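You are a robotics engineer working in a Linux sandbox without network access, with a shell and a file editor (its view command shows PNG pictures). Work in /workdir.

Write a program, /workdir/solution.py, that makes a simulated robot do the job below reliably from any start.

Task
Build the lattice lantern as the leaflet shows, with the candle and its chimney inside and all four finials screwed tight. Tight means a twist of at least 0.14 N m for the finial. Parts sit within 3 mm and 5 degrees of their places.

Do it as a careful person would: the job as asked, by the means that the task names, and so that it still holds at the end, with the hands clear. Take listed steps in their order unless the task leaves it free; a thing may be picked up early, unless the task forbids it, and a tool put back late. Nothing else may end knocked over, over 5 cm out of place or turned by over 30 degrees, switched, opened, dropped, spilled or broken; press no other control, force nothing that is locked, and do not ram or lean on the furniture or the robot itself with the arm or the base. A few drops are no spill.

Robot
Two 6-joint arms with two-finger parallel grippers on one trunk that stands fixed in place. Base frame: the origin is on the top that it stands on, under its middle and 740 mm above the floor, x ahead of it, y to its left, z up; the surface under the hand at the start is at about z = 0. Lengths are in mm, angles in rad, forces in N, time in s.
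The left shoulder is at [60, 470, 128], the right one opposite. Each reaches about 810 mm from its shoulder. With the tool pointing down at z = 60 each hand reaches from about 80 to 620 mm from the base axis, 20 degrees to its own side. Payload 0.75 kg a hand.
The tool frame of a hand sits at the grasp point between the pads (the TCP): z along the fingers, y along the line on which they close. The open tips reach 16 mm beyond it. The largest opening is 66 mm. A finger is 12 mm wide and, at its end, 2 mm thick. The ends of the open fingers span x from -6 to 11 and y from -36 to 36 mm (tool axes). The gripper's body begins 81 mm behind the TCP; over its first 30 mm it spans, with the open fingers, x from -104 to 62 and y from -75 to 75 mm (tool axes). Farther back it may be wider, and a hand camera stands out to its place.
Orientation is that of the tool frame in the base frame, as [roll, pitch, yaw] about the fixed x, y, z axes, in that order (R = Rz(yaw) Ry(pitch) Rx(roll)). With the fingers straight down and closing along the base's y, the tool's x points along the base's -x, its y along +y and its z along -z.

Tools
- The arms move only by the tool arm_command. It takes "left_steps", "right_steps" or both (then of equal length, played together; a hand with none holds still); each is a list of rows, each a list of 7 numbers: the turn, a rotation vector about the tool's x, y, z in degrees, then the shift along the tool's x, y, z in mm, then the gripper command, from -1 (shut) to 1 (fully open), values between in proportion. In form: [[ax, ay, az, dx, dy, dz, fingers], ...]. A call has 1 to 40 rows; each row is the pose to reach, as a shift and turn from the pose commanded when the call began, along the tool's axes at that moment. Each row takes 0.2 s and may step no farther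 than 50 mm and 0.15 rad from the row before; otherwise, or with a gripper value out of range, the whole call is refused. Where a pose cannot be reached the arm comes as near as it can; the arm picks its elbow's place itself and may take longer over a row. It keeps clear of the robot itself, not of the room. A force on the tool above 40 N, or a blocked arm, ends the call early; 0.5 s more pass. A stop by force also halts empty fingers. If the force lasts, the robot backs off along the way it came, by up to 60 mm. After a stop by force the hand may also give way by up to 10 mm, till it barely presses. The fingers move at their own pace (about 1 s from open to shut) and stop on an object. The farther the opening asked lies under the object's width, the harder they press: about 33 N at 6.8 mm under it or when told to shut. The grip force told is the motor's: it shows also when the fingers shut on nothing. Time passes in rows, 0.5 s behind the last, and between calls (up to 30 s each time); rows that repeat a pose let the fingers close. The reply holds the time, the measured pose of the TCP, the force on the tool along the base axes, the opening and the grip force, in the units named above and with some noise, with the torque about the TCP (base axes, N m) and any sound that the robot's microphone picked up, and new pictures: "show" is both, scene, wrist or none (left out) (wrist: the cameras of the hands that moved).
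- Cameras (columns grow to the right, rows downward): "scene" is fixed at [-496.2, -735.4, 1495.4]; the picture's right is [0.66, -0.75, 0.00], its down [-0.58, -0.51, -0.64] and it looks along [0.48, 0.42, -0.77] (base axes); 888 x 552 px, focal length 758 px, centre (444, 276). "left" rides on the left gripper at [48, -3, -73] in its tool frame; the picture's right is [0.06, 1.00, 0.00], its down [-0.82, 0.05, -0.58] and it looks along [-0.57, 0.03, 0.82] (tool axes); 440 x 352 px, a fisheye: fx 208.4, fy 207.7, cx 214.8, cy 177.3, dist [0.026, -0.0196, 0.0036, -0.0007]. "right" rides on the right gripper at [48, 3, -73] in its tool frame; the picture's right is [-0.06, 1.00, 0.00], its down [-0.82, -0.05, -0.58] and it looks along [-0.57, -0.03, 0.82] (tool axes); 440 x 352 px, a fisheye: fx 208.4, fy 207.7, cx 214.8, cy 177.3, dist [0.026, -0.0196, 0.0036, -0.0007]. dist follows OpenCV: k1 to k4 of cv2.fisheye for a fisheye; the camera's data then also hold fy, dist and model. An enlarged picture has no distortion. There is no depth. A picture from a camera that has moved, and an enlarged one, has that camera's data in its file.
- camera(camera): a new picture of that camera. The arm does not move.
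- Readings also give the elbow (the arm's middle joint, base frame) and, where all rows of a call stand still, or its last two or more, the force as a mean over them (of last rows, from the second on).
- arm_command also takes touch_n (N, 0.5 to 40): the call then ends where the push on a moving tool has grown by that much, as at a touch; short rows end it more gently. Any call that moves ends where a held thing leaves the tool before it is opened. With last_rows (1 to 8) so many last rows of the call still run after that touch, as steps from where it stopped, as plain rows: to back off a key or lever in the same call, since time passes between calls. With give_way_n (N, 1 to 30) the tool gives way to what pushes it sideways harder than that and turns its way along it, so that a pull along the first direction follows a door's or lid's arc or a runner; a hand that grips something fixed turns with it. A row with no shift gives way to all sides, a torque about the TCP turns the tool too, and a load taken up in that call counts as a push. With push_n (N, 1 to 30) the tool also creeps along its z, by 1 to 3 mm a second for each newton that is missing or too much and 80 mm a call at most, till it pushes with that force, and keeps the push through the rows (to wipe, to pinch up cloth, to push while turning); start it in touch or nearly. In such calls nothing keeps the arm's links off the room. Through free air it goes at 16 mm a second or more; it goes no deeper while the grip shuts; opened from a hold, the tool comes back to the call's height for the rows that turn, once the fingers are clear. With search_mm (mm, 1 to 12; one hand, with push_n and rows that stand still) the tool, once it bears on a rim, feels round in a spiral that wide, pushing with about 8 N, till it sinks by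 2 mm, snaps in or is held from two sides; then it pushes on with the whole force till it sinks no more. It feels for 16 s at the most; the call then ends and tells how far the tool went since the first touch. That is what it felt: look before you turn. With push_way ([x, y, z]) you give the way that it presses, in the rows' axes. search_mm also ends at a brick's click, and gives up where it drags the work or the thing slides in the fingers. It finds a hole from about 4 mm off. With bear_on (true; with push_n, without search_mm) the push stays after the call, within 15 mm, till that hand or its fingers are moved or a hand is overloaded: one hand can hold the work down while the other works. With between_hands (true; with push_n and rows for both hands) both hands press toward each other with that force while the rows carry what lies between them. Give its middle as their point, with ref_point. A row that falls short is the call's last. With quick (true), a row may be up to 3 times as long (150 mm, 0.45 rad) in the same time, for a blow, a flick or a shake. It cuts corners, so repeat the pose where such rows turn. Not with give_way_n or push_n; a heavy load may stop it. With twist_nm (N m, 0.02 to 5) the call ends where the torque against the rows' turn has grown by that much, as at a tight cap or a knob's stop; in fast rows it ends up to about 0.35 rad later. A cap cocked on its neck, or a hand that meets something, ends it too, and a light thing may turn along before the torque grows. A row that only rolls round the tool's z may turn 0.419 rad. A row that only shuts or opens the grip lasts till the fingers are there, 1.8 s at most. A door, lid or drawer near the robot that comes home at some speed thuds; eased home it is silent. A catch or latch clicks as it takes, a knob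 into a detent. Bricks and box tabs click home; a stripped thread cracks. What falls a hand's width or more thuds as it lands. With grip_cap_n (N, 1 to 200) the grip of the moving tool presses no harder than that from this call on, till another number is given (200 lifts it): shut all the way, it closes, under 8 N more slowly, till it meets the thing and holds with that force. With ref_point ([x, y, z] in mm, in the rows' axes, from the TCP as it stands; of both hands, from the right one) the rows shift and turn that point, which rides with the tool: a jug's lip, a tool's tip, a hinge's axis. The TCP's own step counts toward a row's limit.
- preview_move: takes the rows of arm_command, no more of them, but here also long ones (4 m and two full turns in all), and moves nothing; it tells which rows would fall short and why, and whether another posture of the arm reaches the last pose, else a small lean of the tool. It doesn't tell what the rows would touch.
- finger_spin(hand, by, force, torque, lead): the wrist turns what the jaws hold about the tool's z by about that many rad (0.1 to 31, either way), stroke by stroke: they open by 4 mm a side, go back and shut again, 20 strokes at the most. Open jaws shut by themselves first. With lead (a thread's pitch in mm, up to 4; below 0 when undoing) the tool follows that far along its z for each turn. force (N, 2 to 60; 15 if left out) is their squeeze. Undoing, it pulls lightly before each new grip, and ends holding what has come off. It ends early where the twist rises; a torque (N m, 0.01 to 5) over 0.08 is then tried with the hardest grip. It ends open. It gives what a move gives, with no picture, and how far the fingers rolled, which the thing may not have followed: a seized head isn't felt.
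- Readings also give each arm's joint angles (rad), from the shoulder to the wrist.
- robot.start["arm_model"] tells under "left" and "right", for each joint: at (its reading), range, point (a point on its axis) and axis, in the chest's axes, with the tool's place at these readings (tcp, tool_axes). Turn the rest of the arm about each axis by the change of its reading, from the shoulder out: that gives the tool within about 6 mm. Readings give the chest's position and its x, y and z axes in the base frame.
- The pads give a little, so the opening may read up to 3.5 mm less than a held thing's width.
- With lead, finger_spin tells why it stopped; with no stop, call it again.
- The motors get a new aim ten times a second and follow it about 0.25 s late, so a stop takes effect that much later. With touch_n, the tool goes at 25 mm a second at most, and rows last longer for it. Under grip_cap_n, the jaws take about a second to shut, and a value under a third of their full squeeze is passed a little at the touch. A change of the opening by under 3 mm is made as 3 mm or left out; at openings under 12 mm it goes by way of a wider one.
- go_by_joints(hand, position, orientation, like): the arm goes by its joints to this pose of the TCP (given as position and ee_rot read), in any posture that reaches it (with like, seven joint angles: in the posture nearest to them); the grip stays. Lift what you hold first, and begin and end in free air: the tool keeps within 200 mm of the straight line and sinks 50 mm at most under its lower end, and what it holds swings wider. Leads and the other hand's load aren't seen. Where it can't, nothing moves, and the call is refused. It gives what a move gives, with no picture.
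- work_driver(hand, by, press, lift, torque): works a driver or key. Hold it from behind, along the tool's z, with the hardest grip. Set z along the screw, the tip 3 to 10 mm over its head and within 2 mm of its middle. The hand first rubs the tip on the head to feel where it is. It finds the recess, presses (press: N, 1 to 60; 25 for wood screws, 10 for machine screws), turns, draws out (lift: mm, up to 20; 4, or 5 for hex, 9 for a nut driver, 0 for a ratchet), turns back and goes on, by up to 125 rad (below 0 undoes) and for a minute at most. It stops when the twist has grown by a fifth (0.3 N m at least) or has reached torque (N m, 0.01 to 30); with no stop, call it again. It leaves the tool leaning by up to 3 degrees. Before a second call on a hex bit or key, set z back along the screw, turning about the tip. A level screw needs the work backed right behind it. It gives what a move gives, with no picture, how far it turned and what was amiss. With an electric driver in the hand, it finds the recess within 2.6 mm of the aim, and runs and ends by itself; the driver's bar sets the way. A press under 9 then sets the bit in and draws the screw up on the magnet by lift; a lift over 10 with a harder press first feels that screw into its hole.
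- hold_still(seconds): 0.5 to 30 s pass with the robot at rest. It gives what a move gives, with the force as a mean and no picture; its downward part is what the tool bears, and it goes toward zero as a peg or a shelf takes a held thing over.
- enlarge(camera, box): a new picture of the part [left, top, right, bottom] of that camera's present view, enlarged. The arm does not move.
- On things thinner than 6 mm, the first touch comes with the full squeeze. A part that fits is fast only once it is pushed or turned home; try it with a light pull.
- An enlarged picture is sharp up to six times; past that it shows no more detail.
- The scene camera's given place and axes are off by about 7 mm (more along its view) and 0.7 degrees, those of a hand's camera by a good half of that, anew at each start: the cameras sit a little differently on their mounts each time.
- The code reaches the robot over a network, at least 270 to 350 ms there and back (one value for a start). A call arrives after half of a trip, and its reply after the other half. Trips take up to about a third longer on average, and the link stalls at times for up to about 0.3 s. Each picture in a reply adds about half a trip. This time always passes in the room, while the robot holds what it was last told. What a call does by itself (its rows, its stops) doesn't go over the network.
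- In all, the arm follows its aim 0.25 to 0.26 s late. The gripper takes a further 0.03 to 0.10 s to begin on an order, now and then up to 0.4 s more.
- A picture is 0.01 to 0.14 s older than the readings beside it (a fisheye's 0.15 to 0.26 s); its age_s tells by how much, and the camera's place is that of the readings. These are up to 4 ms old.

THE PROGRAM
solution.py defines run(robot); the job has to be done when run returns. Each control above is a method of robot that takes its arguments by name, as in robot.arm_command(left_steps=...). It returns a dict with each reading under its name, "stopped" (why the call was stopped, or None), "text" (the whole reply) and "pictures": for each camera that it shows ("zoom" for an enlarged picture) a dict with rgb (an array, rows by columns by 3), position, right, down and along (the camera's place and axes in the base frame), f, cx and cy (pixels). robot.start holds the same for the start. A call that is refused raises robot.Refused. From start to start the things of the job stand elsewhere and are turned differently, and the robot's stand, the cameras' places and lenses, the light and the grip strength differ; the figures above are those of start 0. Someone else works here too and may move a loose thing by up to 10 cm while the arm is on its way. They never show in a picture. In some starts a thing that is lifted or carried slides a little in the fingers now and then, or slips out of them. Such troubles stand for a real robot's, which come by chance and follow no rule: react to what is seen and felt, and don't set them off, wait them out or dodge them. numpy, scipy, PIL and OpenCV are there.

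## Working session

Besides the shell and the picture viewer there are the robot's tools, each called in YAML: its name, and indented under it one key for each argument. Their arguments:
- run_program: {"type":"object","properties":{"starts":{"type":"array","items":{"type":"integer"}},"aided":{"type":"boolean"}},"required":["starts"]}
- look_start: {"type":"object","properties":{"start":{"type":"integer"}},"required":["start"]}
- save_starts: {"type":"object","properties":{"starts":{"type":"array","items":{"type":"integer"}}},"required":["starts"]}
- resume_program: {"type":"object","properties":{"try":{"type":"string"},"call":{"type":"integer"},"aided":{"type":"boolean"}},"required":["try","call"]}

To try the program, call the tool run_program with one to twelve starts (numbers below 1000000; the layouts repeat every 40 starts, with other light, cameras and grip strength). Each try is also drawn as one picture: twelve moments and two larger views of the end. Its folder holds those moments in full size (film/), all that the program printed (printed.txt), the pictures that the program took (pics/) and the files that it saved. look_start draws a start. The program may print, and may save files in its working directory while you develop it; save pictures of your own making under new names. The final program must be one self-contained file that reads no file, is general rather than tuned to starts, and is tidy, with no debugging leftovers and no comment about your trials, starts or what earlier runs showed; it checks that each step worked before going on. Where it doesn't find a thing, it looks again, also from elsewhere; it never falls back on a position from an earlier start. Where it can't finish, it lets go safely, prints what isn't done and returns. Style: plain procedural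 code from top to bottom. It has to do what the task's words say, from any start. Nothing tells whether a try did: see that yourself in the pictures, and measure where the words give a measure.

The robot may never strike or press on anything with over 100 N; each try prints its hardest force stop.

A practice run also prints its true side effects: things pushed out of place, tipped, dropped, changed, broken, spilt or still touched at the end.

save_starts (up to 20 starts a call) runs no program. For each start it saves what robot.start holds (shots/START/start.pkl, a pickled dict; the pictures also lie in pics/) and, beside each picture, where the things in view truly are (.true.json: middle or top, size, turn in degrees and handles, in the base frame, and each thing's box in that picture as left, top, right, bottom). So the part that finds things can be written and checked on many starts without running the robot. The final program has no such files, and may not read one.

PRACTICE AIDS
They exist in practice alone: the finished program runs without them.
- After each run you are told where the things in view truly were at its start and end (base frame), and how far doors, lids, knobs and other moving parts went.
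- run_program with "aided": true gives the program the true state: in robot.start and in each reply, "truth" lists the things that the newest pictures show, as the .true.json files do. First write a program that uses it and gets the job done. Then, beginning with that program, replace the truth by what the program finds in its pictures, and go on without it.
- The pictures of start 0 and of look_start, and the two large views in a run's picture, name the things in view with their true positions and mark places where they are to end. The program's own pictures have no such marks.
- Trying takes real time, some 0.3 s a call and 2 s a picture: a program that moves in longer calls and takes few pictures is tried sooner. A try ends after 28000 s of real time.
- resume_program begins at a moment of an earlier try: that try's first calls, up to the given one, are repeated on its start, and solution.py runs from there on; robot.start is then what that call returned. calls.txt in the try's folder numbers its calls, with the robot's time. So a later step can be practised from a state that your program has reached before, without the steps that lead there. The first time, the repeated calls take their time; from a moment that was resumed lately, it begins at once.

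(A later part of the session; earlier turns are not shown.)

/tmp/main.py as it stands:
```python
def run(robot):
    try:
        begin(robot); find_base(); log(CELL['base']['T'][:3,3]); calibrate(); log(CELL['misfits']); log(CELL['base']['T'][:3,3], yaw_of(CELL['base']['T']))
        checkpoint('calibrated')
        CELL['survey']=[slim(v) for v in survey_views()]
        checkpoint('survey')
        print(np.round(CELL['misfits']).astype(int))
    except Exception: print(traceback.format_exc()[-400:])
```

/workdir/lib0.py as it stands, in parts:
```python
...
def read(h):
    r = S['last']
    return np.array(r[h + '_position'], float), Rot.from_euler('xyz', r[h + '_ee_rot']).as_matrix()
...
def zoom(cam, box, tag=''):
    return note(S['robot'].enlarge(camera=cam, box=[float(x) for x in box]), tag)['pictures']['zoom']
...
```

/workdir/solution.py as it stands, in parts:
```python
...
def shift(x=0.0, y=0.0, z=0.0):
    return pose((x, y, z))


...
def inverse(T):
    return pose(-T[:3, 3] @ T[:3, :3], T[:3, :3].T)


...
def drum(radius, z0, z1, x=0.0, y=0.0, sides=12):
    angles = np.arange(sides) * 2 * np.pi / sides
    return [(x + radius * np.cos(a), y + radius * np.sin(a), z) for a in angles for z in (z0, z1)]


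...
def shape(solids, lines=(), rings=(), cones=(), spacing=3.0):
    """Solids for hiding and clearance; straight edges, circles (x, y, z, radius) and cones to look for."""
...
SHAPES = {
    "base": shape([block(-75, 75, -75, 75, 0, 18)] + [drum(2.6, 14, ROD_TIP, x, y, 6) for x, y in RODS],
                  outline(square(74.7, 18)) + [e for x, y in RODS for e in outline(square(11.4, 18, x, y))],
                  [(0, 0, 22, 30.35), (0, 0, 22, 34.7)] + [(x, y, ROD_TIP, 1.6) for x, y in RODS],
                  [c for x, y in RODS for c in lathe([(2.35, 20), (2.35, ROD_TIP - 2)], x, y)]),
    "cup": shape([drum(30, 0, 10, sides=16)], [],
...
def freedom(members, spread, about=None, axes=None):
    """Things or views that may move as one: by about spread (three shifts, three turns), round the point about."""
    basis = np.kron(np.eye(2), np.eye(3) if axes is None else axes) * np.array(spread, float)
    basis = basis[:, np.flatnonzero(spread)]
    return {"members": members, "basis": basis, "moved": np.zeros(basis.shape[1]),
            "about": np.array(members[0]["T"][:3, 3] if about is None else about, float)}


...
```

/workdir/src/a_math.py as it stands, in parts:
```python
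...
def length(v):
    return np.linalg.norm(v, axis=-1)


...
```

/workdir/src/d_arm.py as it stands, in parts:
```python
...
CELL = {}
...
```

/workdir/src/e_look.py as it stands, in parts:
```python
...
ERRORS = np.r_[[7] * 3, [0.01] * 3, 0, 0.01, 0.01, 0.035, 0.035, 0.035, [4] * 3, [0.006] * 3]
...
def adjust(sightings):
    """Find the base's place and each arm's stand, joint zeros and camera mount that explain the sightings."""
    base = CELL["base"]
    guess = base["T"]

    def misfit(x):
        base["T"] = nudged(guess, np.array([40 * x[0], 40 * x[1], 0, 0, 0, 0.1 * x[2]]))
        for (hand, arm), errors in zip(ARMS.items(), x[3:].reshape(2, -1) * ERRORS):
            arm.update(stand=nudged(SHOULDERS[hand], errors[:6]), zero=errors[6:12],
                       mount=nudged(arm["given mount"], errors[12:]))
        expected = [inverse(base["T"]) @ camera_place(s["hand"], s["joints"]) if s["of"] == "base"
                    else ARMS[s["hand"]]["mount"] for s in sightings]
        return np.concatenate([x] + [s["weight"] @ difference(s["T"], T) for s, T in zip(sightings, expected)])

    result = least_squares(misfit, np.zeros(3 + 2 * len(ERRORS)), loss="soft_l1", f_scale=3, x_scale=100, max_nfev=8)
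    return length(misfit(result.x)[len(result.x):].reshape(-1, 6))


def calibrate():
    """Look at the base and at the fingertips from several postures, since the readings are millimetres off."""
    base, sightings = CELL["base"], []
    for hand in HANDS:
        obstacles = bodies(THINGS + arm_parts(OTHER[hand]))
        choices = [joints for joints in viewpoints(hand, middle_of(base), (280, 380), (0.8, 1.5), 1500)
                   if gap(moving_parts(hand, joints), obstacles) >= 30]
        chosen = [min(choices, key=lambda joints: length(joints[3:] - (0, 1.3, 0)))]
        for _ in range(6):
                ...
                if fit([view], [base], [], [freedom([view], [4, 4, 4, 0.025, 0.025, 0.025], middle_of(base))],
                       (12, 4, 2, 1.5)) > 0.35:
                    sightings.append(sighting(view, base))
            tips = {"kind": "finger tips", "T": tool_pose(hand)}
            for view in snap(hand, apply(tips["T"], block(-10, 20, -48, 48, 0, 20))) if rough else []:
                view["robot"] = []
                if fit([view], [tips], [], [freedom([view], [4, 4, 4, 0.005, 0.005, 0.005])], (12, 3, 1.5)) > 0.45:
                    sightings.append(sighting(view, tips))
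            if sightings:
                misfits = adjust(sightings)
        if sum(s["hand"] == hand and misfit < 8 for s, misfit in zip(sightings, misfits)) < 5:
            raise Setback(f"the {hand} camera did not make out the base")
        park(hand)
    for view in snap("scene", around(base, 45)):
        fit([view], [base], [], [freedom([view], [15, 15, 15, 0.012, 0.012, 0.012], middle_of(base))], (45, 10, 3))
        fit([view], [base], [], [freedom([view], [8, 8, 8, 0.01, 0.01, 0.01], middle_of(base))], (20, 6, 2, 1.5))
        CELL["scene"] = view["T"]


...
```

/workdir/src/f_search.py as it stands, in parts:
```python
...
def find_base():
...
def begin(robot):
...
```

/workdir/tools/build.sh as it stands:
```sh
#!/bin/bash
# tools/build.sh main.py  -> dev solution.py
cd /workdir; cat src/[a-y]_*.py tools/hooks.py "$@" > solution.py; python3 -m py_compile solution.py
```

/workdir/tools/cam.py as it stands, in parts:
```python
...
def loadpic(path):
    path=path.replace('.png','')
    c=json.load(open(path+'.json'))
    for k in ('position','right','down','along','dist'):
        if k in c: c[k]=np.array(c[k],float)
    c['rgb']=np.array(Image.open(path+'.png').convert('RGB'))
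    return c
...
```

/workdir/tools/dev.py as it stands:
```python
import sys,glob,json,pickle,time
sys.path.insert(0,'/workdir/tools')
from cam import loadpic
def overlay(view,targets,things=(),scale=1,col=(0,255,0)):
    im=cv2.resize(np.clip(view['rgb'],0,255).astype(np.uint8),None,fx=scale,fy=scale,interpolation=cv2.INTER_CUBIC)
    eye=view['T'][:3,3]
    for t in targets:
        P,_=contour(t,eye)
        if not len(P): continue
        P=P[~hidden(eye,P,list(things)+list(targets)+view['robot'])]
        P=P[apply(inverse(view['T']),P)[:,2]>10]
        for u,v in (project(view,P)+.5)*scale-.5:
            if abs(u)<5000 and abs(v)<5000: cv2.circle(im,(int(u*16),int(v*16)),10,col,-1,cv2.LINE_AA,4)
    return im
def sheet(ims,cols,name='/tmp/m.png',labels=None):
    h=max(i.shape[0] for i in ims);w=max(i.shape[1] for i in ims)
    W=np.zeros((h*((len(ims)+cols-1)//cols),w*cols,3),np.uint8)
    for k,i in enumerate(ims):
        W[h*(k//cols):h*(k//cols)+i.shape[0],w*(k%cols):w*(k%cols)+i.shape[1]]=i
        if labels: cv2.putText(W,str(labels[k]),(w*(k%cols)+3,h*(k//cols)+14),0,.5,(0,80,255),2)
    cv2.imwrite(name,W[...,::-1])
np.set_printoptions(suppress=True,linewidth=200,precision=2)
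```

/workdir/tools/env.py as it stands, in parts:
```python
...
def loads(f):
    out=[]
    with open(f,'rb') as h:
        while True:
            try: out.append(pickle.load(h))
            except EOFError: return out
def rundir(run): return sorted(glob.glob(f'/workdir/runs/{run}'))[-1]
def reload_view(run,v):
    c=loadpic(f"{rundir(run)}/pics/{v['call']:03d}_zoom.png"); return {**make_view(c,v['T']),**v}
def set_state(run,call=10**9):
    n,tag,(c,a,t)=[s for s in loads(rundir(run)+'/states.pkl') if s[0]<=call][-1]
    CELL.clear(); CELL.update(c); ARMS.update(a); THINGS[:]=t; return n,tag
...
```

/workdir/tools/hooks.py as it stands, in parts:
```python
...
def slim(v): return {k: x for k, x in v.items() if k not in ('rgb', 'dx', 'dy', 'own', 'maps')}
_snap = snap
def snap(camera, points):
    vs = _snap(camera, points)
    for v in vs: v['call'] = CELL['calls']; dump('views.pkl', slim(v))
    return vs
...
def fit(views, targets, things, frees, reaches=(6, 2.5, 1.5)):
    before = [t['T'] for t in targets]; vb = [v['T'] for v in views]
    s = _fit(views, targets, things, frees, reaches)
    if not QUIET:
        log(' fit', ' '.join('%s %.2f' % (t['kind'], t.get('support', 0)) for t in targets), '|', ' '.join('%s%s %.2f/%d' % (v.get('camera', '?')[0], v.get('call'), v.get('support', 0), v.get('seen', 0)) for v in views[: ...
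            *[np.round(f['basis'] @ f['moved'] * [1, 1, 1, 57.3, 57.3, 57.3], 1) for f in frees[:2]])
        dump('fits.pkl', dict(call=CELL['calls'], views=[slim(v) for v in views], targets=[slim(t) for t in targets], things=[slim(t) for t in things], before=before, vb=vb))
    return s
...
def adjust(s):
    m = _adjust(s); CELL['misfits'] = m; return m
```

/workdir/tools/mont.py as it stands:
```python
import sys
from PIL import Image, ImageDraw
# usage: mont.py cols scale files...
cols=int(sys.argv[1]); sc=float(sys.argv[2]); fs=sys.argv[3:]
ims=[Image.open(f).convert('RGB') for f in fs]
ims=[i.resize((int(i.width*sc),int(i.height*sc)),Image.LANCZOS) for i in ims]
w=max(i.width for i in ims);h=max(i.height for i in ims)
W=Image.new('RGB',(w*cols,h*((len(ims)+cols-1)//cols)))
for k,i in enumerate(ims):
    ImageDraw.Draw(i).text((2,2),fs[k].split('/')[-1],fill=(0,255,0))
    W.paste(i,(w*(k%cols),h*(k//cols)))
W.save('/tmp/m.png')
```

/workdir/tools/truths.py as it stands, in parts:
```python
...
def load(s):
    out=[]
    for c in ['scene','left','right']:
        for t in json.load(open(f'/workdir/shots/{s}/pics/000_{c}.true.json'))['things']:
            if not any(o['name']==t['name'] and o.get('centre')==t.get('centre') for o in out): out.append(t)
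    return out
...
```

run_program:
  starts: [3,1,10,15]

```text
start 3: the program ran to its end; ended at 51 s after 21 calls; force stops 0; side effects: none; picture: runs/011_start3/film.png
truly, at the start (base frame, mm): grooved post middle [380.0, 325.0, 75.0], turned -90.0 degrees; lattice panel middle [240.0, 295.0, 71.0], turned 0.0 degrees; grooved post middle [380.0, 270.0, 75.0], turned -90.0 degrees; lattice panel middle [240.0, 250.0, 71.0], turned 0.0 degrees; grooved post middle [380.0, 215.0, 75.0], turned -90.0 degrees; lattice panel middle [240.0, 205.0, 71.0], turned 0.0 degrees; grooved post middle [380.0, 160.0, 75.0], turned -90.0 degrees; lattice panel middle [240.0, 160.0, 71.0], turned 0.0 degrees; candle cup middle [170.0, -141.0, 21.0], turned 124.0 degrees; pillar candle middle [246.0, -158.0, 42.0], turned -104.0 degrees; chimney middle [241.0, -341.0, 65.0], turned 109.0 degrees; top frame middle [396.0, -176.0, 18.0], turned -172.0 degrees; copper hood middle [393.0, -340.0, 38.0], turned 112.0 degrees; finial middle [136.0, -8.0, 9.0], turned -170.0 degrees; finial middle [123.0, -271.0, 9.0], turned 176.0 degrees; finial middle [122.0, -319.0, 9.0], turned 15.0 degrees
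truly, at the end (base frame, mm): grooved post middle [380.0, 325.0, 75.0], turned -90.0 degrees; lattice panel middle [240.0, 295.0, 71.0], turned 0.0 degrees; grooved post middle [380.0, 270.0, 75.0], turned -90.0 degrees; lattice panel middle [240.0, 250.0, 71.0], turned 0.0 degrees; grooved post middle [380.0, 215.0, 75.0], turned -90.0 degrees; lattice panel middle [240.0, 205.0, 71.0], turned 0.0 degrees; grooved post middle [380.0, 160.0, 75.0], turned -90.0 degrees; lattice panel middle [240.0, 160.0, 71.0], turned 0.0 degrees; candle cup middle [170.0, -141.0, 21.0], turned 124.0 degrees; pillar candle middle [246.0, -158.0, 42.0], turned -104.0 degrees; chimney middle [241.0, -341.0, 65.0], turned 109.0 degrees; top frame middle [396.0, -176.0, 18.0], turned -172.0 degrees; copper hood middle [393.0, -340.0, 38.0], turned 112.0 degrees; finial middle [136.0, -8.0, 9.0], turned -170.0 degrees; finial middle [123.0, -271.0, 9.0], turned 176.0 degrees; finial middle [122.0, -319.0, 9.0], turned 15.0 degrees
n
    begin(robot); find_base(); log(CELL['base']['T'][:3,3]); calibrate(); log(CELL['misfits']); log(CELL['base']['T'][:3,3], yaw_of(CELL['base']['T']))
                                                             ~~~~~~~~~^^
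  File "solution.py", line 707, in calibrate
    raise Setback(f"the {hand} camera did not make out the base")
<run_path>.Setback: the left camera did not make out the base

start 1: the program ran to its end; ended at 52 s after 21 calls; force stops 0; side effects: none; picture: runs/011_start1/film.png
truly, at the start (base frame, mm): grooved post middle [380.0, 325.0, 75.0], turned -90.0 degrees; lattice panel middle [240.0, 295.0, 71.0], turned 0.0 degrees; grooved post middle [380.0, 270.0, 75.0], turned -90.0 degrees; lattice panel middle [240.0, 250.0, 71.0], turned 0.0 degrees; grooved post middle [380.0, 215.0, 75.0], turned -90.0 degrees; lattice panel middle [240.0, 205.0, 71.0], turned 0.0 degrees; grooved post middle [380.0, 160.0, 75.0], turned -90.0 degrees; lattice panel middle [240.0, 160.0, 71.0], turned 0.0 degrees; candle cup middle [140.0, -270.0, 17.0], turned 108.0 degrees; pillar candle middle [101.0, 5.0, 16.0], turned -90.0 degrees; chimney middle [199.0, -455.0, 26.0], turned 177.0 degrees; top frame middle [401.0, -168.0, 18.0], turned -19.0 degrees; copper hood middle [159.0, -149.0, 38.0], turned -71.0 degrees; finial middle [148.0, 133.0, 13.0], turned 169.0 degrees; finial middle [473.0, 170.0, 9.0], turned 60.0 degrees; finial middle [161.0, 79.0, 21.0], turned 133.0 degrees
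truly, at the end (base frame, mm): grooved post middle [380.0, 325.0, 75.0], turned -90.0 degrees; lattice panel middle [240.0, 295.0, 71.0], turned 0.0 degrees; grooved post middle [380.0, 270.0, 75.0], turned -90.0 degrees; lattice panel middle [240.0, 250.0, 71.0], turned 0.0 degrees; grooved post middle [380.0, 215.0, 75.0], turned -90.0 degrees; lattice panel middle [240.0, 205.0, 71.0], turned 0.0 degrees; grooved post middle [380.0, 160.0, 75.0], turned -90.0 degrees; lattice panel middle [240.0, 160.0, 71.0], turned 0.0 degrees; candle cup middle [140.0, -270.0, 17.0], turned 108.0 degrees; pillar candle middle [101.0, 5.0, 16.0], turned -90.0 degrees; chimney middle [199.0, -455.0, 26.0], turned 177.0 degrees; top frame middle [401.0, -168.0, 18.0], turned -19.0 degrees; copper hood middle [159.0, -149.0, 38.0], turned -71.0 degrees; finial middle [148.0, 133.0, 13.0], turned 169.0 degrees; finial middle [473.0, 170.0, 9.0], turned 60.0 degrees; finial middle [161.0, 79.0, 21.0], turned 133.0 degrees
n
    begin(robot); find_base(); log(CELL['base']['T'][:3,3]); calibrate(); log(CELL['misfits']); log(CELL['base']['T'][:3,3], yaw_of(CELL['base']['T']))
                                                             ~~~~~~~~~^^
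  File "solution.py", line 707, in calibrate
    raise Setback(f"the {hand} camera did not make out the base")
<run_path>.Setback: the left camera did not make out the base

start 10: the program ran to its end; ended at 56 s after 24 calls; force stops 0; side effects: none; picture: runs/011_start10/film.png
truly, at the start (base frame, mm): grooved post middle [430.0, 325.0, 75.0], turned -90.0 degrees; lattice panel middle [290.0, 295.0, 71.0], turned 0.0 degrees; grooved post middle [430.0, 270.0, 75.0], turned -90.0 degrees; lattice panel middle [290.0, 250.0, 71.0], turned 0.0 degrees; grooved post middle [430.0, 215.0, 75.0], turned -90.0 degrees; lattice panel middle [290.0, 205.0, 71.0], turned 0.0 degrees; grooved post middle [430.0, 160.0, 75.0], turned -90.0 degrees; lattice panel middle [290.0, 160.0, 71.0], turned 0.0 degrees; candle cup middle [273.0, -203.0, 21.0], turned 112.0 degrees; pillar candle middle [147.0, -217.0, 16.0], turned -87.0 degrees; chimney middle [325.0, -285.0, 65.0], turned -9.0 degrees; top frame middle [410.0, -170.0, 18.0], turned -90.0 degrees; copper hood middle [230.0, -325.0, 38.0], turned -73.0 degrees; finial middle [221.0, -68.0, 21.0], turned -155.0 degrees; finial middle [184.0, 301.0, 9.0], turned 178.0 degrees; finial middle [535.0, 177.0, 9.0], turned -106.0 degrees
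truly, at the end (base frame, mm): grooved post middle [430.0, 325.0, 75.0], turned -90.0 degrees; lattice panel middle [290.0, 295.0, 71.0], turned 0.0 degrees; grooved post middle [430.0, 270.0, 75.0], turned -90.0 degrees; lattice panel middle [290.0, 250.0, 71.0], turned 0.0 degrees; grooved post middle [430.0, 215.0, 75.0], turned -90.0 degrees; lattice panel middle [290.0, 205.0, 71.0], turned 0.0 degrees; grooved post middle [430.0, 160.0, 75.0], turned -90.0 degrees; lattice panel middle [290.0, 160.0, 71.0], turned 0.0 degrees; candle cup middle [273.0, -203.0, 21.0], turned 112.0 degrees; pillar candle middle [147.0, -217.0, 16.0], turned -87.0 degrees; chimney middle [325.0, -285.0, 65.0], turned -9.0 degrees; top frame middle [410.0, -170.0, 18.0], turned -90.0 degrees; copper hood middle [230.0, -325.0, 38.0], turned -73.0 degrees; finial middle [221.0, -68.0, 21.0], turned -155.0 degrees; finial middle [184.0, 301.0, 9.0], turned 178.0 degrees; finial middle [535.0, 177.0, 9.0], turned -106.0 degrees
n
    begin(robot); find_base(); log(CELL['base']['T'][:3,3]); calibrate(); log(CELL['misfits']); log(CELL['base']['T'][:3,3], yaw_of(CELL['base']['T']))
                                                             ~~~~~~~~~^^
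  File "solution.py", line 707, in calibrate
    raise Setback(f"the {hand} camera did not make out the base")
<run_path>.Setback: the left camera did not make out the base

start 15: the program ran to its end; ended at 53 s after 21 calls; force stops 0; side effects: none; picture: runs/011_start15/film.png
truly, at the start (base frame, mm): grooved post middle [380.0, 325.0, 75.0], turned -90.0 degrees; lattice panel middle [240.0, 295.0, 71.0], turned 0.0 degrees; grooved post middle [380.0, 270.0, 75.0], turned -90.0 degrees; lattice panel middle [240.0, 250.0, 71.0], turned 0.0 degrees; grooved post middle [380.0, 215.0, 75.0], turned -90.0 degrees; lattice panel middle [240.0, 205.0, 71.0], turned 0.0 degrees; grooved post middle [380.0, 160.0, 75.0], turned -90.0 degrees; lattice panel middle [240.0, 160.0, 71.0], turned 0.0 degrees; candle cup middle [148.0, -174.0, 19.0], turned -104.0 degrees; pillar candle middle [107.0, -256.0, 16.0], turned 90.0 degrees; chimney middle [333.0, -311.0, 65.0], turned -53.0 degrees; top frame middle [360.0, -170.0, 18.0], turned -90.0 degrees; copper hood middle [422.0, -385.0, 34.0], turned 0.0 degrees; finial middle [321.0, 157.0, 21.0], turned 101.0 degrees; finial middle [248.0, -123.0, 21.0], turned -107.0 degrees; finial middle [147.0, 297.0, 13.0], turned 135.0 degrees
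truly, at the end (base frame, mm): grooved post middle [380.0, 325.0, 75.0], turned -90.0 degrees; lattice panel middle [240.0, 295.0, 71.0], turned 0.0 degrees; grooved post middle [380.0, 270.0, 75.0], turned -90.0 degrees; lattice panel middle [240.0, 250.0, 71.0], turned 0.0 degrees; grooved post middle [380.0, 215.0, 75.0], turned -90.0 degrees; lattice panel middle [240.0, 205.0, 71.0], turned 0.0 degrees; grooved post middle [380.0, 160.0, 75.0], turned -90.0 degrees; lattice panel middle [240.0, 160.0, 71.0], turned 0.0 degrees; candle cup middle [148.0, -174.0, 19.0], turned -104.0 degrees; pillar candle middle [107.0, -256.0, 16.0], turned 90.0 degrees; chimney middle [333.0, -311.0, 65.0], turned -53.0 degrees; top frame middle [360.0, -170.0, 18.0], turned -90.0 degrees; copper hood middle [422.0, -385.0, 34.0], turned 0.0 degrees; finial middle [321.0, 157.0, 21.0], turned 101.0 degrees; finial middle [248.0, -123.0, 21.0], turned -107.0 degrees; finial middle [147.0, 297.0, 13.0], turned 135.0 degrees
n
    begin(robot); find_base(); log(CELL['base']['T'][:3,3]); calibrate(); log(CELL['misfits']); log(CELL['base']['T'][:3,3], yaw_of(CELL['base']['T']))
                                                             ~~~~~~~~~^^
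  File "solution.py", line 707, in calibrate
    raise Setback(f"the {hand} camera did not make out the base")
<run_path>.Setback: the left camera did not make out the base
```

```bash
cd /workdir; cat runs/011_start3/dev.txt; head -8 runs/011_start3/calls.txt; ls runs/011_start3/pics | grep png | head -8
```

```text
5  fit base 0.75 | s5 0.75/430 | [-0.4 -2.3  1.5  0.1 -0.5  0.6]
5  fit base 0.41 | s5 0.41/433 | [ 3.   1.8 -1.8 -0.5  0.   0.6]
5  fit base 0.34 | s5 0.34/421 | [-0.3 -1.1 -0.3 -0.2 -0.3  0.3]
5 [323.64  19.74  12.  ]
7  fit base 0.73 | l7 0.73/379 | [-4.3  1.7  2.4 -1.3  0.2  1.7]
7  fit base 0.74 | l7 0.74/385 | [ 0.2 -0.   0.   0.   0.3 -0. ]
8  fit finger tips 0.86 | l8 0.86/54 | [-0.1 -3.5  5.7  0.1  0.  -0.1]
10  fit base 0.67 | l10 0.67/549 | [12.7  6.9 -5.9  0.3  0.8  0.2]
10  fit base 0.67 | l10 0.67/548 | [ 0.  0.  0. -0.  0. -0.]
11  fit finger tips 0.82 | l11 0.82/54 | [ 5.1  1.9  1.4 -0.1 -0.1 -0.1]
13  fit base 0.70 | l13 0.70/689 | [-5.8  7.9 -0.3  1.2  0.9 -0.5]
15  fit base 0.76 | l15 0.76/689 | [-1.5  3.3 -1.4  0.3  0.1  0.4]
17  fit base 0.75 | l17 0.75/654 | [ 1.3  0.   0.6 -0.7 -0.6 -0.1]
19  fit base 0.70 | l19 0.70/765 | [ 1.3  0.7 -0.3 -0.3  0.2  0.1]
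21  fit base 0.77 | l21 0.77/754 | [-0.9 -0.2  0.1 -0.4  0.2 -0.4]
1 0.9 s go_by_joints
2 6.0 s arm_command
3 7.0 s go_by_joints
4 11.0 s arm_command
5 11.3 s enlarge
6 17.5 s arm_command
7 17.8 s enlarge
8 18.4 s enlarge
000_left.png
000_right.png
000_scene.png
007_zoom.png
010_zoom.png
011_zoom.png
014_zoom.png
015_zoom.png
```

```bash
cd /workdir; python3 - <<'EOF'
s=open('/workdir/src/e_look.py').read()
a=s.index('    result = least_squares(misfit'); b=s.index('def calibrate')
s=s[:a]+'''    while sightings:
        best = least_squares(misfit, np.zeros(3 + 2 * len(ERRORS)), x_scale=100, ftol=1e-3).x
        misfits = length(misfit(best)[len(best):].reshape(-1, 6))
        if misfits.max() < 9:
            break
        sightings = [s for s, miss in zip(sightings, misfits) if miss < misfits.max()]
    return sightings


'''+s[b:]
s=s.replace('''            if sightings:
                misfits = adjust(sightings)
        if sum(s["hand"] == hand and misfit < 8 for s, misfit in zip(sightings, misfits)) < 5:''','''            agreed = adjust(sightings)
        if sum(s["hand"] == hand for s in agreed) < 5:''').replace('''that explain the sightings."""''','''from the sightings that agree."""''')
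open('/workdir/src/e_look.py','w').write(s)
s=open('/workdir/tools/hooks.py').read()
s=s.replace("CELL['misfits'] = m;","CELL['misfits'] = (len(m),len(s));").replace("v['call'] = CELL['calls'];","v['call'] = CELL['calls']; ZOOMS.append(0); v['zoom'] = len(ZOOMS) - 1;").replace("_snap = snap","_snap = snap; ZOOMS = []")
open('/workdir/tools/hooks.py','w').write(s)
s=open('/workdir/tools/env.py').read()
s=s.replace('''f"{rundir(run)}/pics/{v['call']:03d}_zoom.png"''',"zooms(run)[v['zoom']]")
s+='''
def zooms(run): return sorted(glob.glob(rundir(run)+'/pics/*zoom.png'),key=lambda f:int(os.path.basename(f).split('_')[0]))
class Replay:
    Refused=ValueError
    def __init__(s,run):
        s.start=pickle.load(open('/workdir/shots/%d/start.pkl'%int(rundir(run).split('start')[1]),'rb')); s.R=loads(rundir(run)+'/reads.pkl')[1:]; s.Z=zooms(run)
    def arm_command(s,**k): return s.R.pop(0)
    go_by_joints=arm_command
    def enlarge(s,**k): return {'pictures':{'zoom':loadpic(s.Z.pop(0))}}
'''
open('/workdir/tools/env.py','w').write(s)
EOF
cat > /tmp/t.py <<'EOF'
exec(open('/workdir/tools/env.py').read())
_ls=least_squares
def least_squares(*a,**k):
    t=time.time(); r=_ls(*a,**k); CELL['o']=(r.nfev,round(time.time()-t,1),length(r.fun[39:].reshape(-1,6)).round(1),np.abs(r.x).max().round(1)); return r
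for s in (3,1,10,15):
    try: begin(Replay(f'011_start{s}')); find_base(); calibrate()
    except IndexError: print(CELL['o'],CELL['base']['T'][:3,3])
EOF
python3 /tmp/t.py
```

```text
(4, 0.1, array([1. , 0.8, 0.9, 1.1, 1.9, 2.1, 2.6, 1.6, 2.1]), np.float64(1.1)) [327.66  10.54  12.  ]
(4, 0.1, array([1.6, 1. , 3.4, 0.8, 2.1, 1.4, 2. , 1.7, 2.1]), np.float64(1.5)) [315.55   9.36  12.  ]
(4, 0.1, array([1.5, 0.3, 0.7, 0.4, 0.9]), np.float64(2.3)) [363.06  -0.87  12.  ]
(4, 0.1, array([0.4, 0.7, 0.6, 0.7, 0.4]), np.float64(1.8)) [339.44  18.89  12.  ]
```

```bash
cd /workdir; sed -i "s/print(np.round(CELL\['misfits'\]).astype(int))/print(CELL['misfits'])/" /tmp/main.py; tools/build.sh /tmp/main.py
```

```text
(no output)
```

run_program:
  starts: [3,1,10,15,25,18]

```text
start 3: the program ran to its end; ended at 135 s after 62 calls; force stops 0; side effects: none; picture: runs/012_start3/film.png
truly, at the start (base frame, mm): grooved post middle [380.0, 325.0, 75.0], turned -90.0 degrees; lattice panel middle [240.0, 295.0, 71.0], turned 0.0 degrees; grooved post middle [380.0, 270.0, 75.0], turned -90.0 degrees; lattice panel middle [240.0, 250.0, 71.0], turned 0.0 degrees; grooved post middle [380.0, 215.0, 75.0], turned -90.0 degrees; lattice panel middle [240.0, 205.0, 71.0], turned 0.0 degrees; grooved post middle [380.0, 160.0, 75.0], turned -90.0 degrees; lattice panel middle [240.0, 160.0, 71.0], turned 0.0 degrees; candle cup middle [170.0, -141.0, 21.0], turned 124.0 degrees; pillar candle middle [246.0, -158.0, 42.0], turned -104.0 degrees; chimney middle [241.0, -341.0, 65.0], turned 109.0 degrees; top frame middle [396.0, -176.0, 18.0], turned -172.0 degrees; copper hood middle [393.0, -340.0, 38.0], turned 112.0 degrees; finial middle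 [136.0, -8.0, 9.0], turned -170.0 degrees; finial middle [123.0, -271.0, 9.0], turned 176.0 degrees; finial middle [122.0, -319.0, 9.0], turned 15.0 degrees
truly, at the end (base frame, mm): grooved post middle [380.0, 325.0, 75.0], turned -90.0 degrees; lattice panel middle [240.0, 295.0, 71.0], turned 0.0 degrees; grooved post middle [380.0, 270.0, 75.0], turned -90.0 degrees; lattice panel middle [240.0, 250.0, 71.0], turned 0.0 degrees; grooved post middle [380.0, 215.0, 75.0], turned -90.0 degrees; lattice panel middle [240.0, 205.0, 71.0], turned 0.0 degrees; grooved post middle [380.0, 160.0, 75.0], turned -90.0 degrees; lattice panel middle [240.0, 160.0, 71.0], turned 0.0 degrees; candle cup middle [170.0, -141.0, 21.0], turned 124.0 degrees; pillar candle middle [246.0, -158.0, 42.0], turned -104.0 degrees; chimney middle [241.0, -341.0, 65.0], turned 109.0 degrees; top frame middle [396.0, -176.0, 18.0], turned -172.0 degrees; copper hood middle [393.0, -340.0, 38.0], turned 112.0 degrees; finial middle [136.0, -8.0, 9.0], turned -170.0 degrees; finial middle [123.0, -271.0, 9.0], turned 176.0 degrees; finial middle [122.0, -319.0, 9.0], turned 15.0 degrees
(18, 18)

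start 1: the program ran to its end; ended at 146 s after 63 calls; force stops 0; side effects: none; picture: runs/012_start1/film.png
truly, at the start (base frame, mm): grooved post middle [380.0, 325.0, 75.0], turned -90.0 degrees; lattice panel middle [240.0, 295.0, 71.0], turned 0.0 degrees; grooved post middle [380.0, 270.0, 75.0], turned -90.0 degrees; lattice panel middle [240.0, 250.0, 71.0], turned 0.0 degrees; grooved post middle [380.0, 215.0, 75.0], turned -90.0 degrees; lattice panel middle [240.0, 205.0, 71.0], turned 0.0 degrees; grooved post middle [380.0, 160.0, 75.0], turned -90.0 degrees; lattice panel middle [240.0, 160.0, 71.0], turned 0.0 degrees; candle cup middle [140.0, -270.0, 17.0], turned 108.0 degrees; pillar candle middle [101.0, 5.0, 16.0], turned -90.0 degrees; chimney middle [199.0, -455.0, 26.0], turned 177.0 degrees; top frame middle [401.0, -168.0, 18.0], turned -19.0 degrees; copper hood middle [159.0, -149.0, 38.0], turned -71.0 degrees; finial middle [148.0, 133.0, 13.0], turned 169.0 degrees; finial middle [473.0, 170.0, 9.0], turned 60.0 degrees; finial middle [161.0, 79.0, 21.0], turned 133.0 degrees
truly, at the end (base frame, mm): grooved post middle [380.0, 325.0, 75.0], turned -90.0 degrees; lattice panel middle [240.0, 295.0, 71.0], turned 0.0 degrees; grooved post middle [380.0, 270.0, 75.0], turned -90.0 degrees; lattice panel middle [240.0, 250.0, 71.0], turned 0.0 degrees; grooved post middle [380.0, 215.0, 75.0], turned -90.0 degrees; lattice panel middle [240.0, 205.0, 71.0], turned 0.0 degrees; grooved post middle [380.0, 160.0, 75.0], turned -90.0 degrees; lattice panel middle [240.0, 160.0, 71.0], turned 0.0 degrees; candle cup middle [140.0, -270.0, 17.0], turned 108.0 degrees; pillar candle middle [101.0,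 5.0, 16.0], turned -90.0 degrees; chimney middle [199.0, -455.0, 26.0], turned 177.0 degrees; top frame middle [401.0, -168.0, 18.0], turned -19.0 degrees; copper hood middle [159.0, -149.0, 38.0], turned -71.0 degrees; finial middle [148.0, 133.0, 13.0], turned 169.0 degrees; finial middle [473.0, 170.0, 9.0], turned 60.0 degrees; finial middle [161.0, 79.0, 21.0], turned 133.0 degrees
(18, 18)

start 10: the program ran to its end; ended at 144 s after 64 calls; force stops 0; side effects: none; picture: runs/012_start10/film.png
truly, at the start (base frame, mm): grooved post middle [430.0, 325.0, 75.0], turned -90.0 degrees; lattice panel middle [290.0, 295.0, 71.0], turned 0.0 degrees; grooved post middle [430.0, 270.0, 75.0], turned -90.0 degrees; lattice panel middle [290.0, 250.0, 71.0], turned 0.0 degrees; grooved post middle [430.0, 215.0, 75.0], turned -90.0 degrees; lattice panel middle [290.0, 205.0, 71.0], turned 0.0 degrees; grooved post middle [430.0, 160.0, 75.0], turned -90.0 degrees; lattice panel middle [290.0, 160.0, 71.0], turned 0.0 degrees; candle cup middle [273.0, -203.0, 21.0], turned 112.0 degrees; pillar candle middle [147.0, -217.0, 16.0], turned -87.0 degrees; chimney middle [325.0, -285.0, 65.0], turned -9.0 degrees; top frame middle [410.0, -170.0, 18.0], turned -90.0 degrees; copper hood middle [230.0, -325.0, 38.0], turned -73.0 degrees; finial middle [221.0, -68.0, 21.0], turned -155.0 degrees; finial middle [184.0, 301.0, 9.0], turned 178.0 degrees; finial middle [535.0, 177.0, 9.0], turned -106.0 degrees
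truly, at the end (base frame, mm): grooved post middle [430.0, 325.0, 75.0], turned -90.0 degrees; lattice panel middle [290.0, 295.0, 71.0], turned 0.0 degrees; grooved post middle [430.0, 270.0, 75.0], turned -90.0 degrees; lattice panel middle [290.0, 250.0, 71.0], turned 0.0 degrees; grooved post middle [430.0, 215.0, 75.0], turned -90.0 degrees; lattice panel middle [290.0, 205.0, 71.0], turned 0.0 degrees; grooved post middle [430.0, 160.0, 75.0], turned -90.0 degrees; lattice panel middle [290.0, 160.0, 71.0], turned 0.0 degrees; candle cup middle [273.0, -203.0, 21.0], turned 112.0 degrees; pillar candle middle [147.0, -217.0, 16.0], turned -87.0 degrees; chimney middle [325.0, -285.0, 65.0], turned -9.0 degrees; top frame middle [410.0, -170.0, 18.0], turned -90.0 degrees; copper hood middle [230.0, -325.0, 38.0], turned -73.0 degrees; finial middle [221.0, -68.0, 21.0], turned -155.0 degrees; finial middle [184.0, 301.0, 9.0], turned 178.0 degrees; finial middle [535.0, 177.0, 9.0], turned -106.0 degrees
(18, 18)

start 15: the program ran to its end; ended at 144 s after 64 calls; force stops 0; side effects: none; picture: runs/012_start15/film.png
truly, at the start (base frame, mm): grooved post middle [380.0, 325.0, 75.0], turned -90.0 degrees; lattice panel middle [240.0, 295.0, 71.0], turned 0.0 degrees; grooved post middle [380.0, 270.0, 75.0], turned -90.0 degrees; lattice panel middle [240.0, 250.0, 71.0], turned 0.0 degrees; grooved post middle [380.0, 215.0, 75.0], turned -90.0 degrees; lattice panel middle [240.0, 205.0, 71.0], turned 0.0 degrees; grooved post middle [380.0, 160.0, 75.0], turned -90.0 degrees; lattice panel middle [240.0, 160.0, 71.0], turned 0.0 degrees; candle cup middle [148.0, -174.0, 19.0], turned -104.0 degrees; pillar candle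 middle [107.0, -256.0, 16.0], turned 90.0 degrees; chimney middle [333.0, -311.0, 65.0], turned -53.0 degrees; top frame middle [360.0, -170.0, 18.0], turned -90.0 degrees; copper hood middle [422.0, -385.0, 34.0], turned 0.0 degrees; finial middle [321.0, 157.0, 21.0], turned 101.0 degrees; finial middle [248.0, -123.0, 21.0], turned -107.0 degrees; finial middle [147.0, 297.0, 13.0], turned 135.0 degrees
truly, at the end (base frame, mm): grooved post middle [380.0, 325.0, 75.0], turned -90.0 degrees; lattice panel middle [240.0, 295.0, 71.0], turned 0.0 degrees; grooved post middle [380.0, 270.0, 75.0], turned -90.0 degrees; lattice panel middle [240.0, 250.0, 71.0], turned 0.0 degrees; grooved post middle [380.0, 215.0, 75.0], turned -90.0 degrees; lattice panel middle [240.0, 205.0, 71.0], turned 0.0 degrees; grooved post middle [380.0, 160.0, 75.0], turned -90.0 degrees; lattice panel middle [240.0, 160.0, 71.0], turned 0.0 degrees; candle cup middle [148.0, -174.0, 19.0], turned -104.0 degrees; pillar candle middle [107.0, -256.0, 16.0], turned 90.0 degrees; chimney middle [333.0, -311.0, 65.0], turned -53.0 degrees; top frame middle [360.0, -170.0, 18.0], turned -90.0 degrees; copper hood middle [422.0, -385.0, 34.0], turned 0.0 degrees; finial middle [321.0, 157.0, 21.0], turned 101.0 degrees; finial middle [248.0, -123.0, 21.0], turned -107.0 degrees; finial middle [147.0, 297.0, 13.0], turned 135.0 degrees
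(17, 17)

start 25: the program ran to its end; ended at 135 s after 62 calls; force stops 0; side effects: none; picture: runs/012_start25/film.png
truly, at the start (base frame, mm): grooved post middle [380.0, 325.0, 75.0], turned -90.0 degrees; lattice panel middle [240.0, 295.0, 71.0], turned 0.0 degrees; grooved post middle [380.0, 270.0, 75.0], turned -90.0 degrees; lattice panel middle [240.0, 250.0, 71.0], turned 0.0 degrees; grooved post middle [380.0, 215.0, 75.0], turned -90.0 degrees; lattice panel middle [240.0, 205.0, 71.0], turned 0.0 degrees; grooved post middle [380.0, 160.0, 75.0], turned -90.0 degrees; lattice panel middle [240.0, 160.0, 71.0], turned 0.0 degrees; candle cup middle [181.0, -135.0, 21.0], turned 3.0 degrees; pillar candle middle [114.0, -51.0, 16.0], turned 90.0 degrees; chimney middle [82.0, -261.0, 25.0], turned 89.0 degrees; top frame middle [360.0, -170.0, 18.0], turned -90.0 degrees; copper hood middle [409.0, -290.0, 38.0], turned -91.0 degrees; finial middle [167.0, 95.0, 21.0], turned -90.0 degrees; finial middle [215.0, -22.0, 21.0], turned -168.0 degrees; finial middle [247.0, -129.0, 21.0], turned 139.0 degrees
truly, at the end (base frame, mm): grooved post middle [380.0, 325.0, 75.0], turned -90.0 degrees; lattice panel middle [240.0, 295.0, 71.0], turned 0.0 degrees; grooved post middle [380.0, 270.0, 75.0], turned -90.0 degrees; lattice panel middle [240.0, 250.0, 71.0], turned 0.0 degrees; grooved post middle [380.0, 215.0, 75.0], turned -90.0 degrees; lattice panel middle [240.0, 205.0, 71.0], turned 0.0 degrees; grooved post middle [380.0, 160.0, 75.0], turned -90.0 degrees; lattice panel middle [240.0, 160.0, 71.0], turned 0.0 degrees; candle cup middle [181.0, -135.0, 21.0], turned 3.0 degrees; pillar candle middle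 [114.0, -51.0, 16.0], turned 90.0 degrees; chimney middle [82.0, -261.0, 25.0], turned 89.0 degrees; top frame middle [360.0, -170.0, 18.0], turned -90.0 degrees; copper hood middle [409.0, -290.0, 38.0], turned -91.0 degrees; finial middle [167.0, 95.0, 21.0], turned -90.0 degrees; finial middle [215.0, -22.0, 21.0], turned -168.0 degrees; finial middle [247.0, -129.0, 21.0], turned 139.0 degrees
(18, 18)

start 18: the program ran to its end; ended at 13 s after 5 calls; force stops 0; side effects: none; picture: runs/012_start18/film.png
truly, at the start (base frame, mm): grooved post middle [430.0, 325.0, 75.0], turned -90.0 degrees; lattice panel middle [290.0, 295.0, 71.0], turned 0.0 degrees; grooved post middle [430.0, 270.0, 75.0], turned -90.0 degrees; lattice panel middle [290.0, 250.0, 71.0], turned 0.0 degrees; grooved post middle [430.0, 215.0, 75.0], turned -90.0 degrees; lattice panel middle [290.0, 205.0, 71.0], turned 0.0 degrees; grooved post middle [430.0, 160.0, 75.0], turned -90.0 degrees; lattice panel middle [290.0, 160.0, 71.0], turned 0.0 degrees; candle cup middle [215.0, -377.0, 17.0], turned 111.0 degrees; pillar candle middle [491.0, -322.0, 42.0], turned -44.0 degrees; chimney middle [219.0, -285.0, 65.0], turned 89.0 degrees; top frame middle [410.0, -170.0, 18.0], turned -90.0 degrees; copper hood middle [386.0, -321.0, 38.0], turned 30.0 degrees; finial middle [200.0, 270.0, 13.0], turned 180.0 degrees; finial middle [262.0, -111.0, 21.0], turned -160.0 degrees; finial middle [178.0, 100.0, 15.0], turned 159.0 degrees
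truly, at the end (base frame, mm): grooved post middle [430.0, 325.0, 75.0], turned -90.0 degrees; lattice panel middle [290.0, 295.0, 71.0], turned 0.0 degrees; grooved post middle [430.0, 270.0, 75.0], turned -90.0 degrees; lattice panel middle [290.0, 250.0, 71.0], turned 0.0 degrees; grooved post middle [430.0, 215.0, 75.0], turned -90.0 degrees; lattice panel middle [290.0, 205.0, 71.0], turned 0.0 degrees; grooved post middle [430.0, 160.0, 75.0], turned -90.0 degrees; lattice panel middle [290.0, 160.0, 71.0], turned 0.0 degrees; candle cup middle [215.0, -377.0, 17.0], turned 111.0 degrees; pillar candle middle [491.0, -322.0, 42.0], turned -44.0 degrees; chimney middle [219.0, -285.0, 65.0], turned 89.0 degrees; top frame middle [410.0, -170.0, 18.0], turned -90.0 degrees; copper hood middle [386.0, -321.0, 38.0], turned 30.0 degrees; finial middle [200.0, 270.0, 13.0], turned 180.0 degrees; finial middle [262.0, -111.0, 21.0], turned -160.0 degrees; finial middle [178.0, 100.0, 15.0], turned 159.0 degrees
recent call last):
  File "solution.py", line 889, in run
    begin(robot); find_base(); log(CELL['base']['T'][:3,3]); calibrate(); log(CELL['misfits']); log(CELL['base']['T'][:3,3], yaw_of(CELL['base']['T']))
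                  ~~~~~~~~~^^
  File "solution.py", line 818, in find_base
    raise Setback("the lantern's base is not to be seen")
<run_path>.Setback: the lantern's base is not to be seen
```

```bash
cd /workdir; cat runs/012_start18/dev.txt; python3 tools/mont.py 2 0.7 runs/012_start18/pics/*zoom.png runs/012_start18/pics/000_scene.png; grep -v "fit" runs/012_start*/dev.txt | grep -v CHECK | cut -c10-90; sort -k4 -n runs/012_start15/dev.txt | grep "fit" | head -7
```

```text
5  fit base 0.23 | s5 0.23/221 | [-1.8 -1.   0.9  0.1 -0.4 -1.5]
5  fit base 0.19 | s5 0.19/283 | [ 0.5  0.8 -0.7  0.  -0.2  3.6]
5  fit base 0.28 | s5 0.28/183 | [ 2.8 -2.1  2.3  0.1 -0.2  1.3]
start1/dev.txt:5 [317.83  29.63  12.  ]
start1/dev.txt:41 (18, 18)
start1/dev.txt:41 [320.62  11.52  12.  ] 0.005620879352014339
start10/dev.txt:5 [377.06   1.48  12.  ]
start10/dev.txt:42 (18, 18)
start10/dev.txt:42 [376.01   3.01  12.  ] -0.011320308321037184
start15/dev.txt:5 [311.21   9.88  12.  ]
start15/dev.txt:42 (17, 17)
start15/dev.txt:42 [331.34  13.95  12.  ] 0.007797028471993318
start25/dev.txt:5 [325.69  26.44  12.  ]
start25/dev.txt:40 (18, 18)
start25/dev.txt:40 [323.93  10.31  12.  ] 0.0005952179712678918
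start3/dev.txt:5 [323.64  19.74  12.  ]
start3/dev.txt:40 (18, 18)
start3/dev.txt:40 [327.25   9.38  12.  ] -0.0015411883434345711
11  fit finger tips 0.77 | l11 0.77/57 | [-0.2  0.   0.1  0.1  0.  -0.1]
14  fit finger tips 0.86 | l14 0.86/57 | [-0.  -0.  -0.   0.  -0.  -0.1]
27  fit finger tips 0.83 | r27 0.83/61 | [ 0.9  2.2 -2.7  0.   0.  -0. ]
30  fit finger tips 0.69 | r30 0.69/58 | [-0.   0.  -0.1  0.  -0.   0. ]
8  fit finger tips 0.78 | l8 0.78/54 | [ 2.5  2.8  3.7 -0.1 -0.  -0.1]
5  fit base 0.30 | s5 0.30/467 | [-1.2  0.1  0.6  0.4 -0.4 -1.9]
5  fit base 0.33 | s5 0.33/443 | [-1.2  1.9 -0.3 -0.3  0.4 -0.3]
```

View /tmp/m.png

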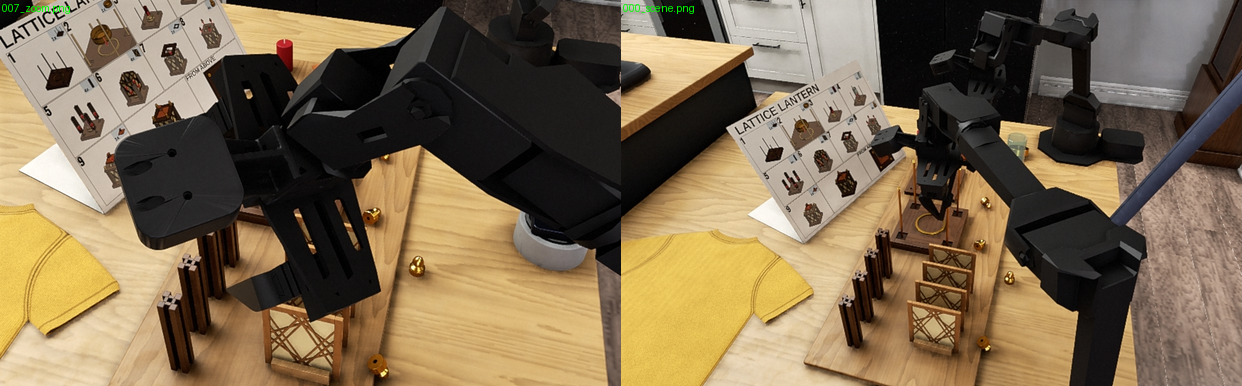

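```bash
cd /workdir
cat > /tmp/t.py <<'EOF'
exec(open('/workdir/tools/env.py').read())
ims=[]
for s in (3,1,10,15,25):
    run=f'012_start{s}'; set_state(run); V=[reload_view(run,v) for v in CELL['survey']]; B=CELL['base']['T']; out=[]
    for a,b,ax in (((-175,-350),(-175,350),0),((125,-350),(125,350),0),((-160,370),(110,370),1),((-160,-370),(110,-370),1)):
        SHAPES['l']=shape([drum(1,-9,-8)],[((*a,0),(*b,0))],spacing=4); t={'kind':'l','T':B}
        q=fit([v for v in V if v['camera']!='scene' and (ax==1 or abs(v['T'][0,3]-B[0,3]+25)<150)],[t],[],[freedom([t],np.eye(6)[ax]*10,axes=B[:3,:3])],(20,5,2))
        out+=[round(float((inverse(B)@t['T'])[ax,3]+a[ax]),1),round(float(q),2)]
    print(s,out,[v['T'][:3,3].round() for v in V[-8::2]],[round(v['f']/v['range'],1) for v in V[::4]])
    if s==10: ims=[overlay(v,[{'kind':'board','T':B@shift(-25,0,-12)},CELL['base']]) for v in V[-8:]]
sheet(ims,4)
EOF
python3 /tmp/t.py | sed 's/np.float64//g;s/array//g'
```

```text
3 [-167.1, 0.71, 126.7, 0.29, 372.6, 0.64, -374.6, 0.43] [([278., 299., 427.]), ([237., 180., 384.]), ([ 260., -430.,  441.]), ([ 237., -276.,  422.])] [(1.5), (1.7), (0.7), (0.9)]
1 [-167.1, 0.57, 128.2, 0.24, 373.9, 0.53, -374.4, 0.62] [([256., 337., 418.]), ([274., 167., 408.]), ([ 255., -444.,  438.]), ([ 259., -254.,  435.])] [(1.8), (1.7), (0.7), (1.0)]
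10 [-169.2, 0.71, 124.1, 0.25, 374.2, 0.58, -374.0, 0.52] [([242., 361., 410.]), ([215., 233., 356.]), ([ 210., -426.,  424.]), ([ 234., -220.,  437.])] [(2.0), (1.8), (0.7), (0.8)]
15 [-168.6, 0.72, 125.9, 0.41, 372.8, 0.56, -374.4, 0.5] [([266., 324., 408.]), ([218., 182., 396.]), ([ 204., -445.,  409.]), ([ 232., -219.,  437.])] [(1.7), (1.9), (0.7), (0.9)]
25 [-167.7, 0.51, 126.5, 0.41, 373.8, 0.67, -374.1, 0.67] [([298., 334., 434.]), ([237., 180., 384.]), ([ 208., -444.,  428.]), ([ 238., -277.,  421.])] [(1.5), (1.8), (0.7), (0.9)]
```

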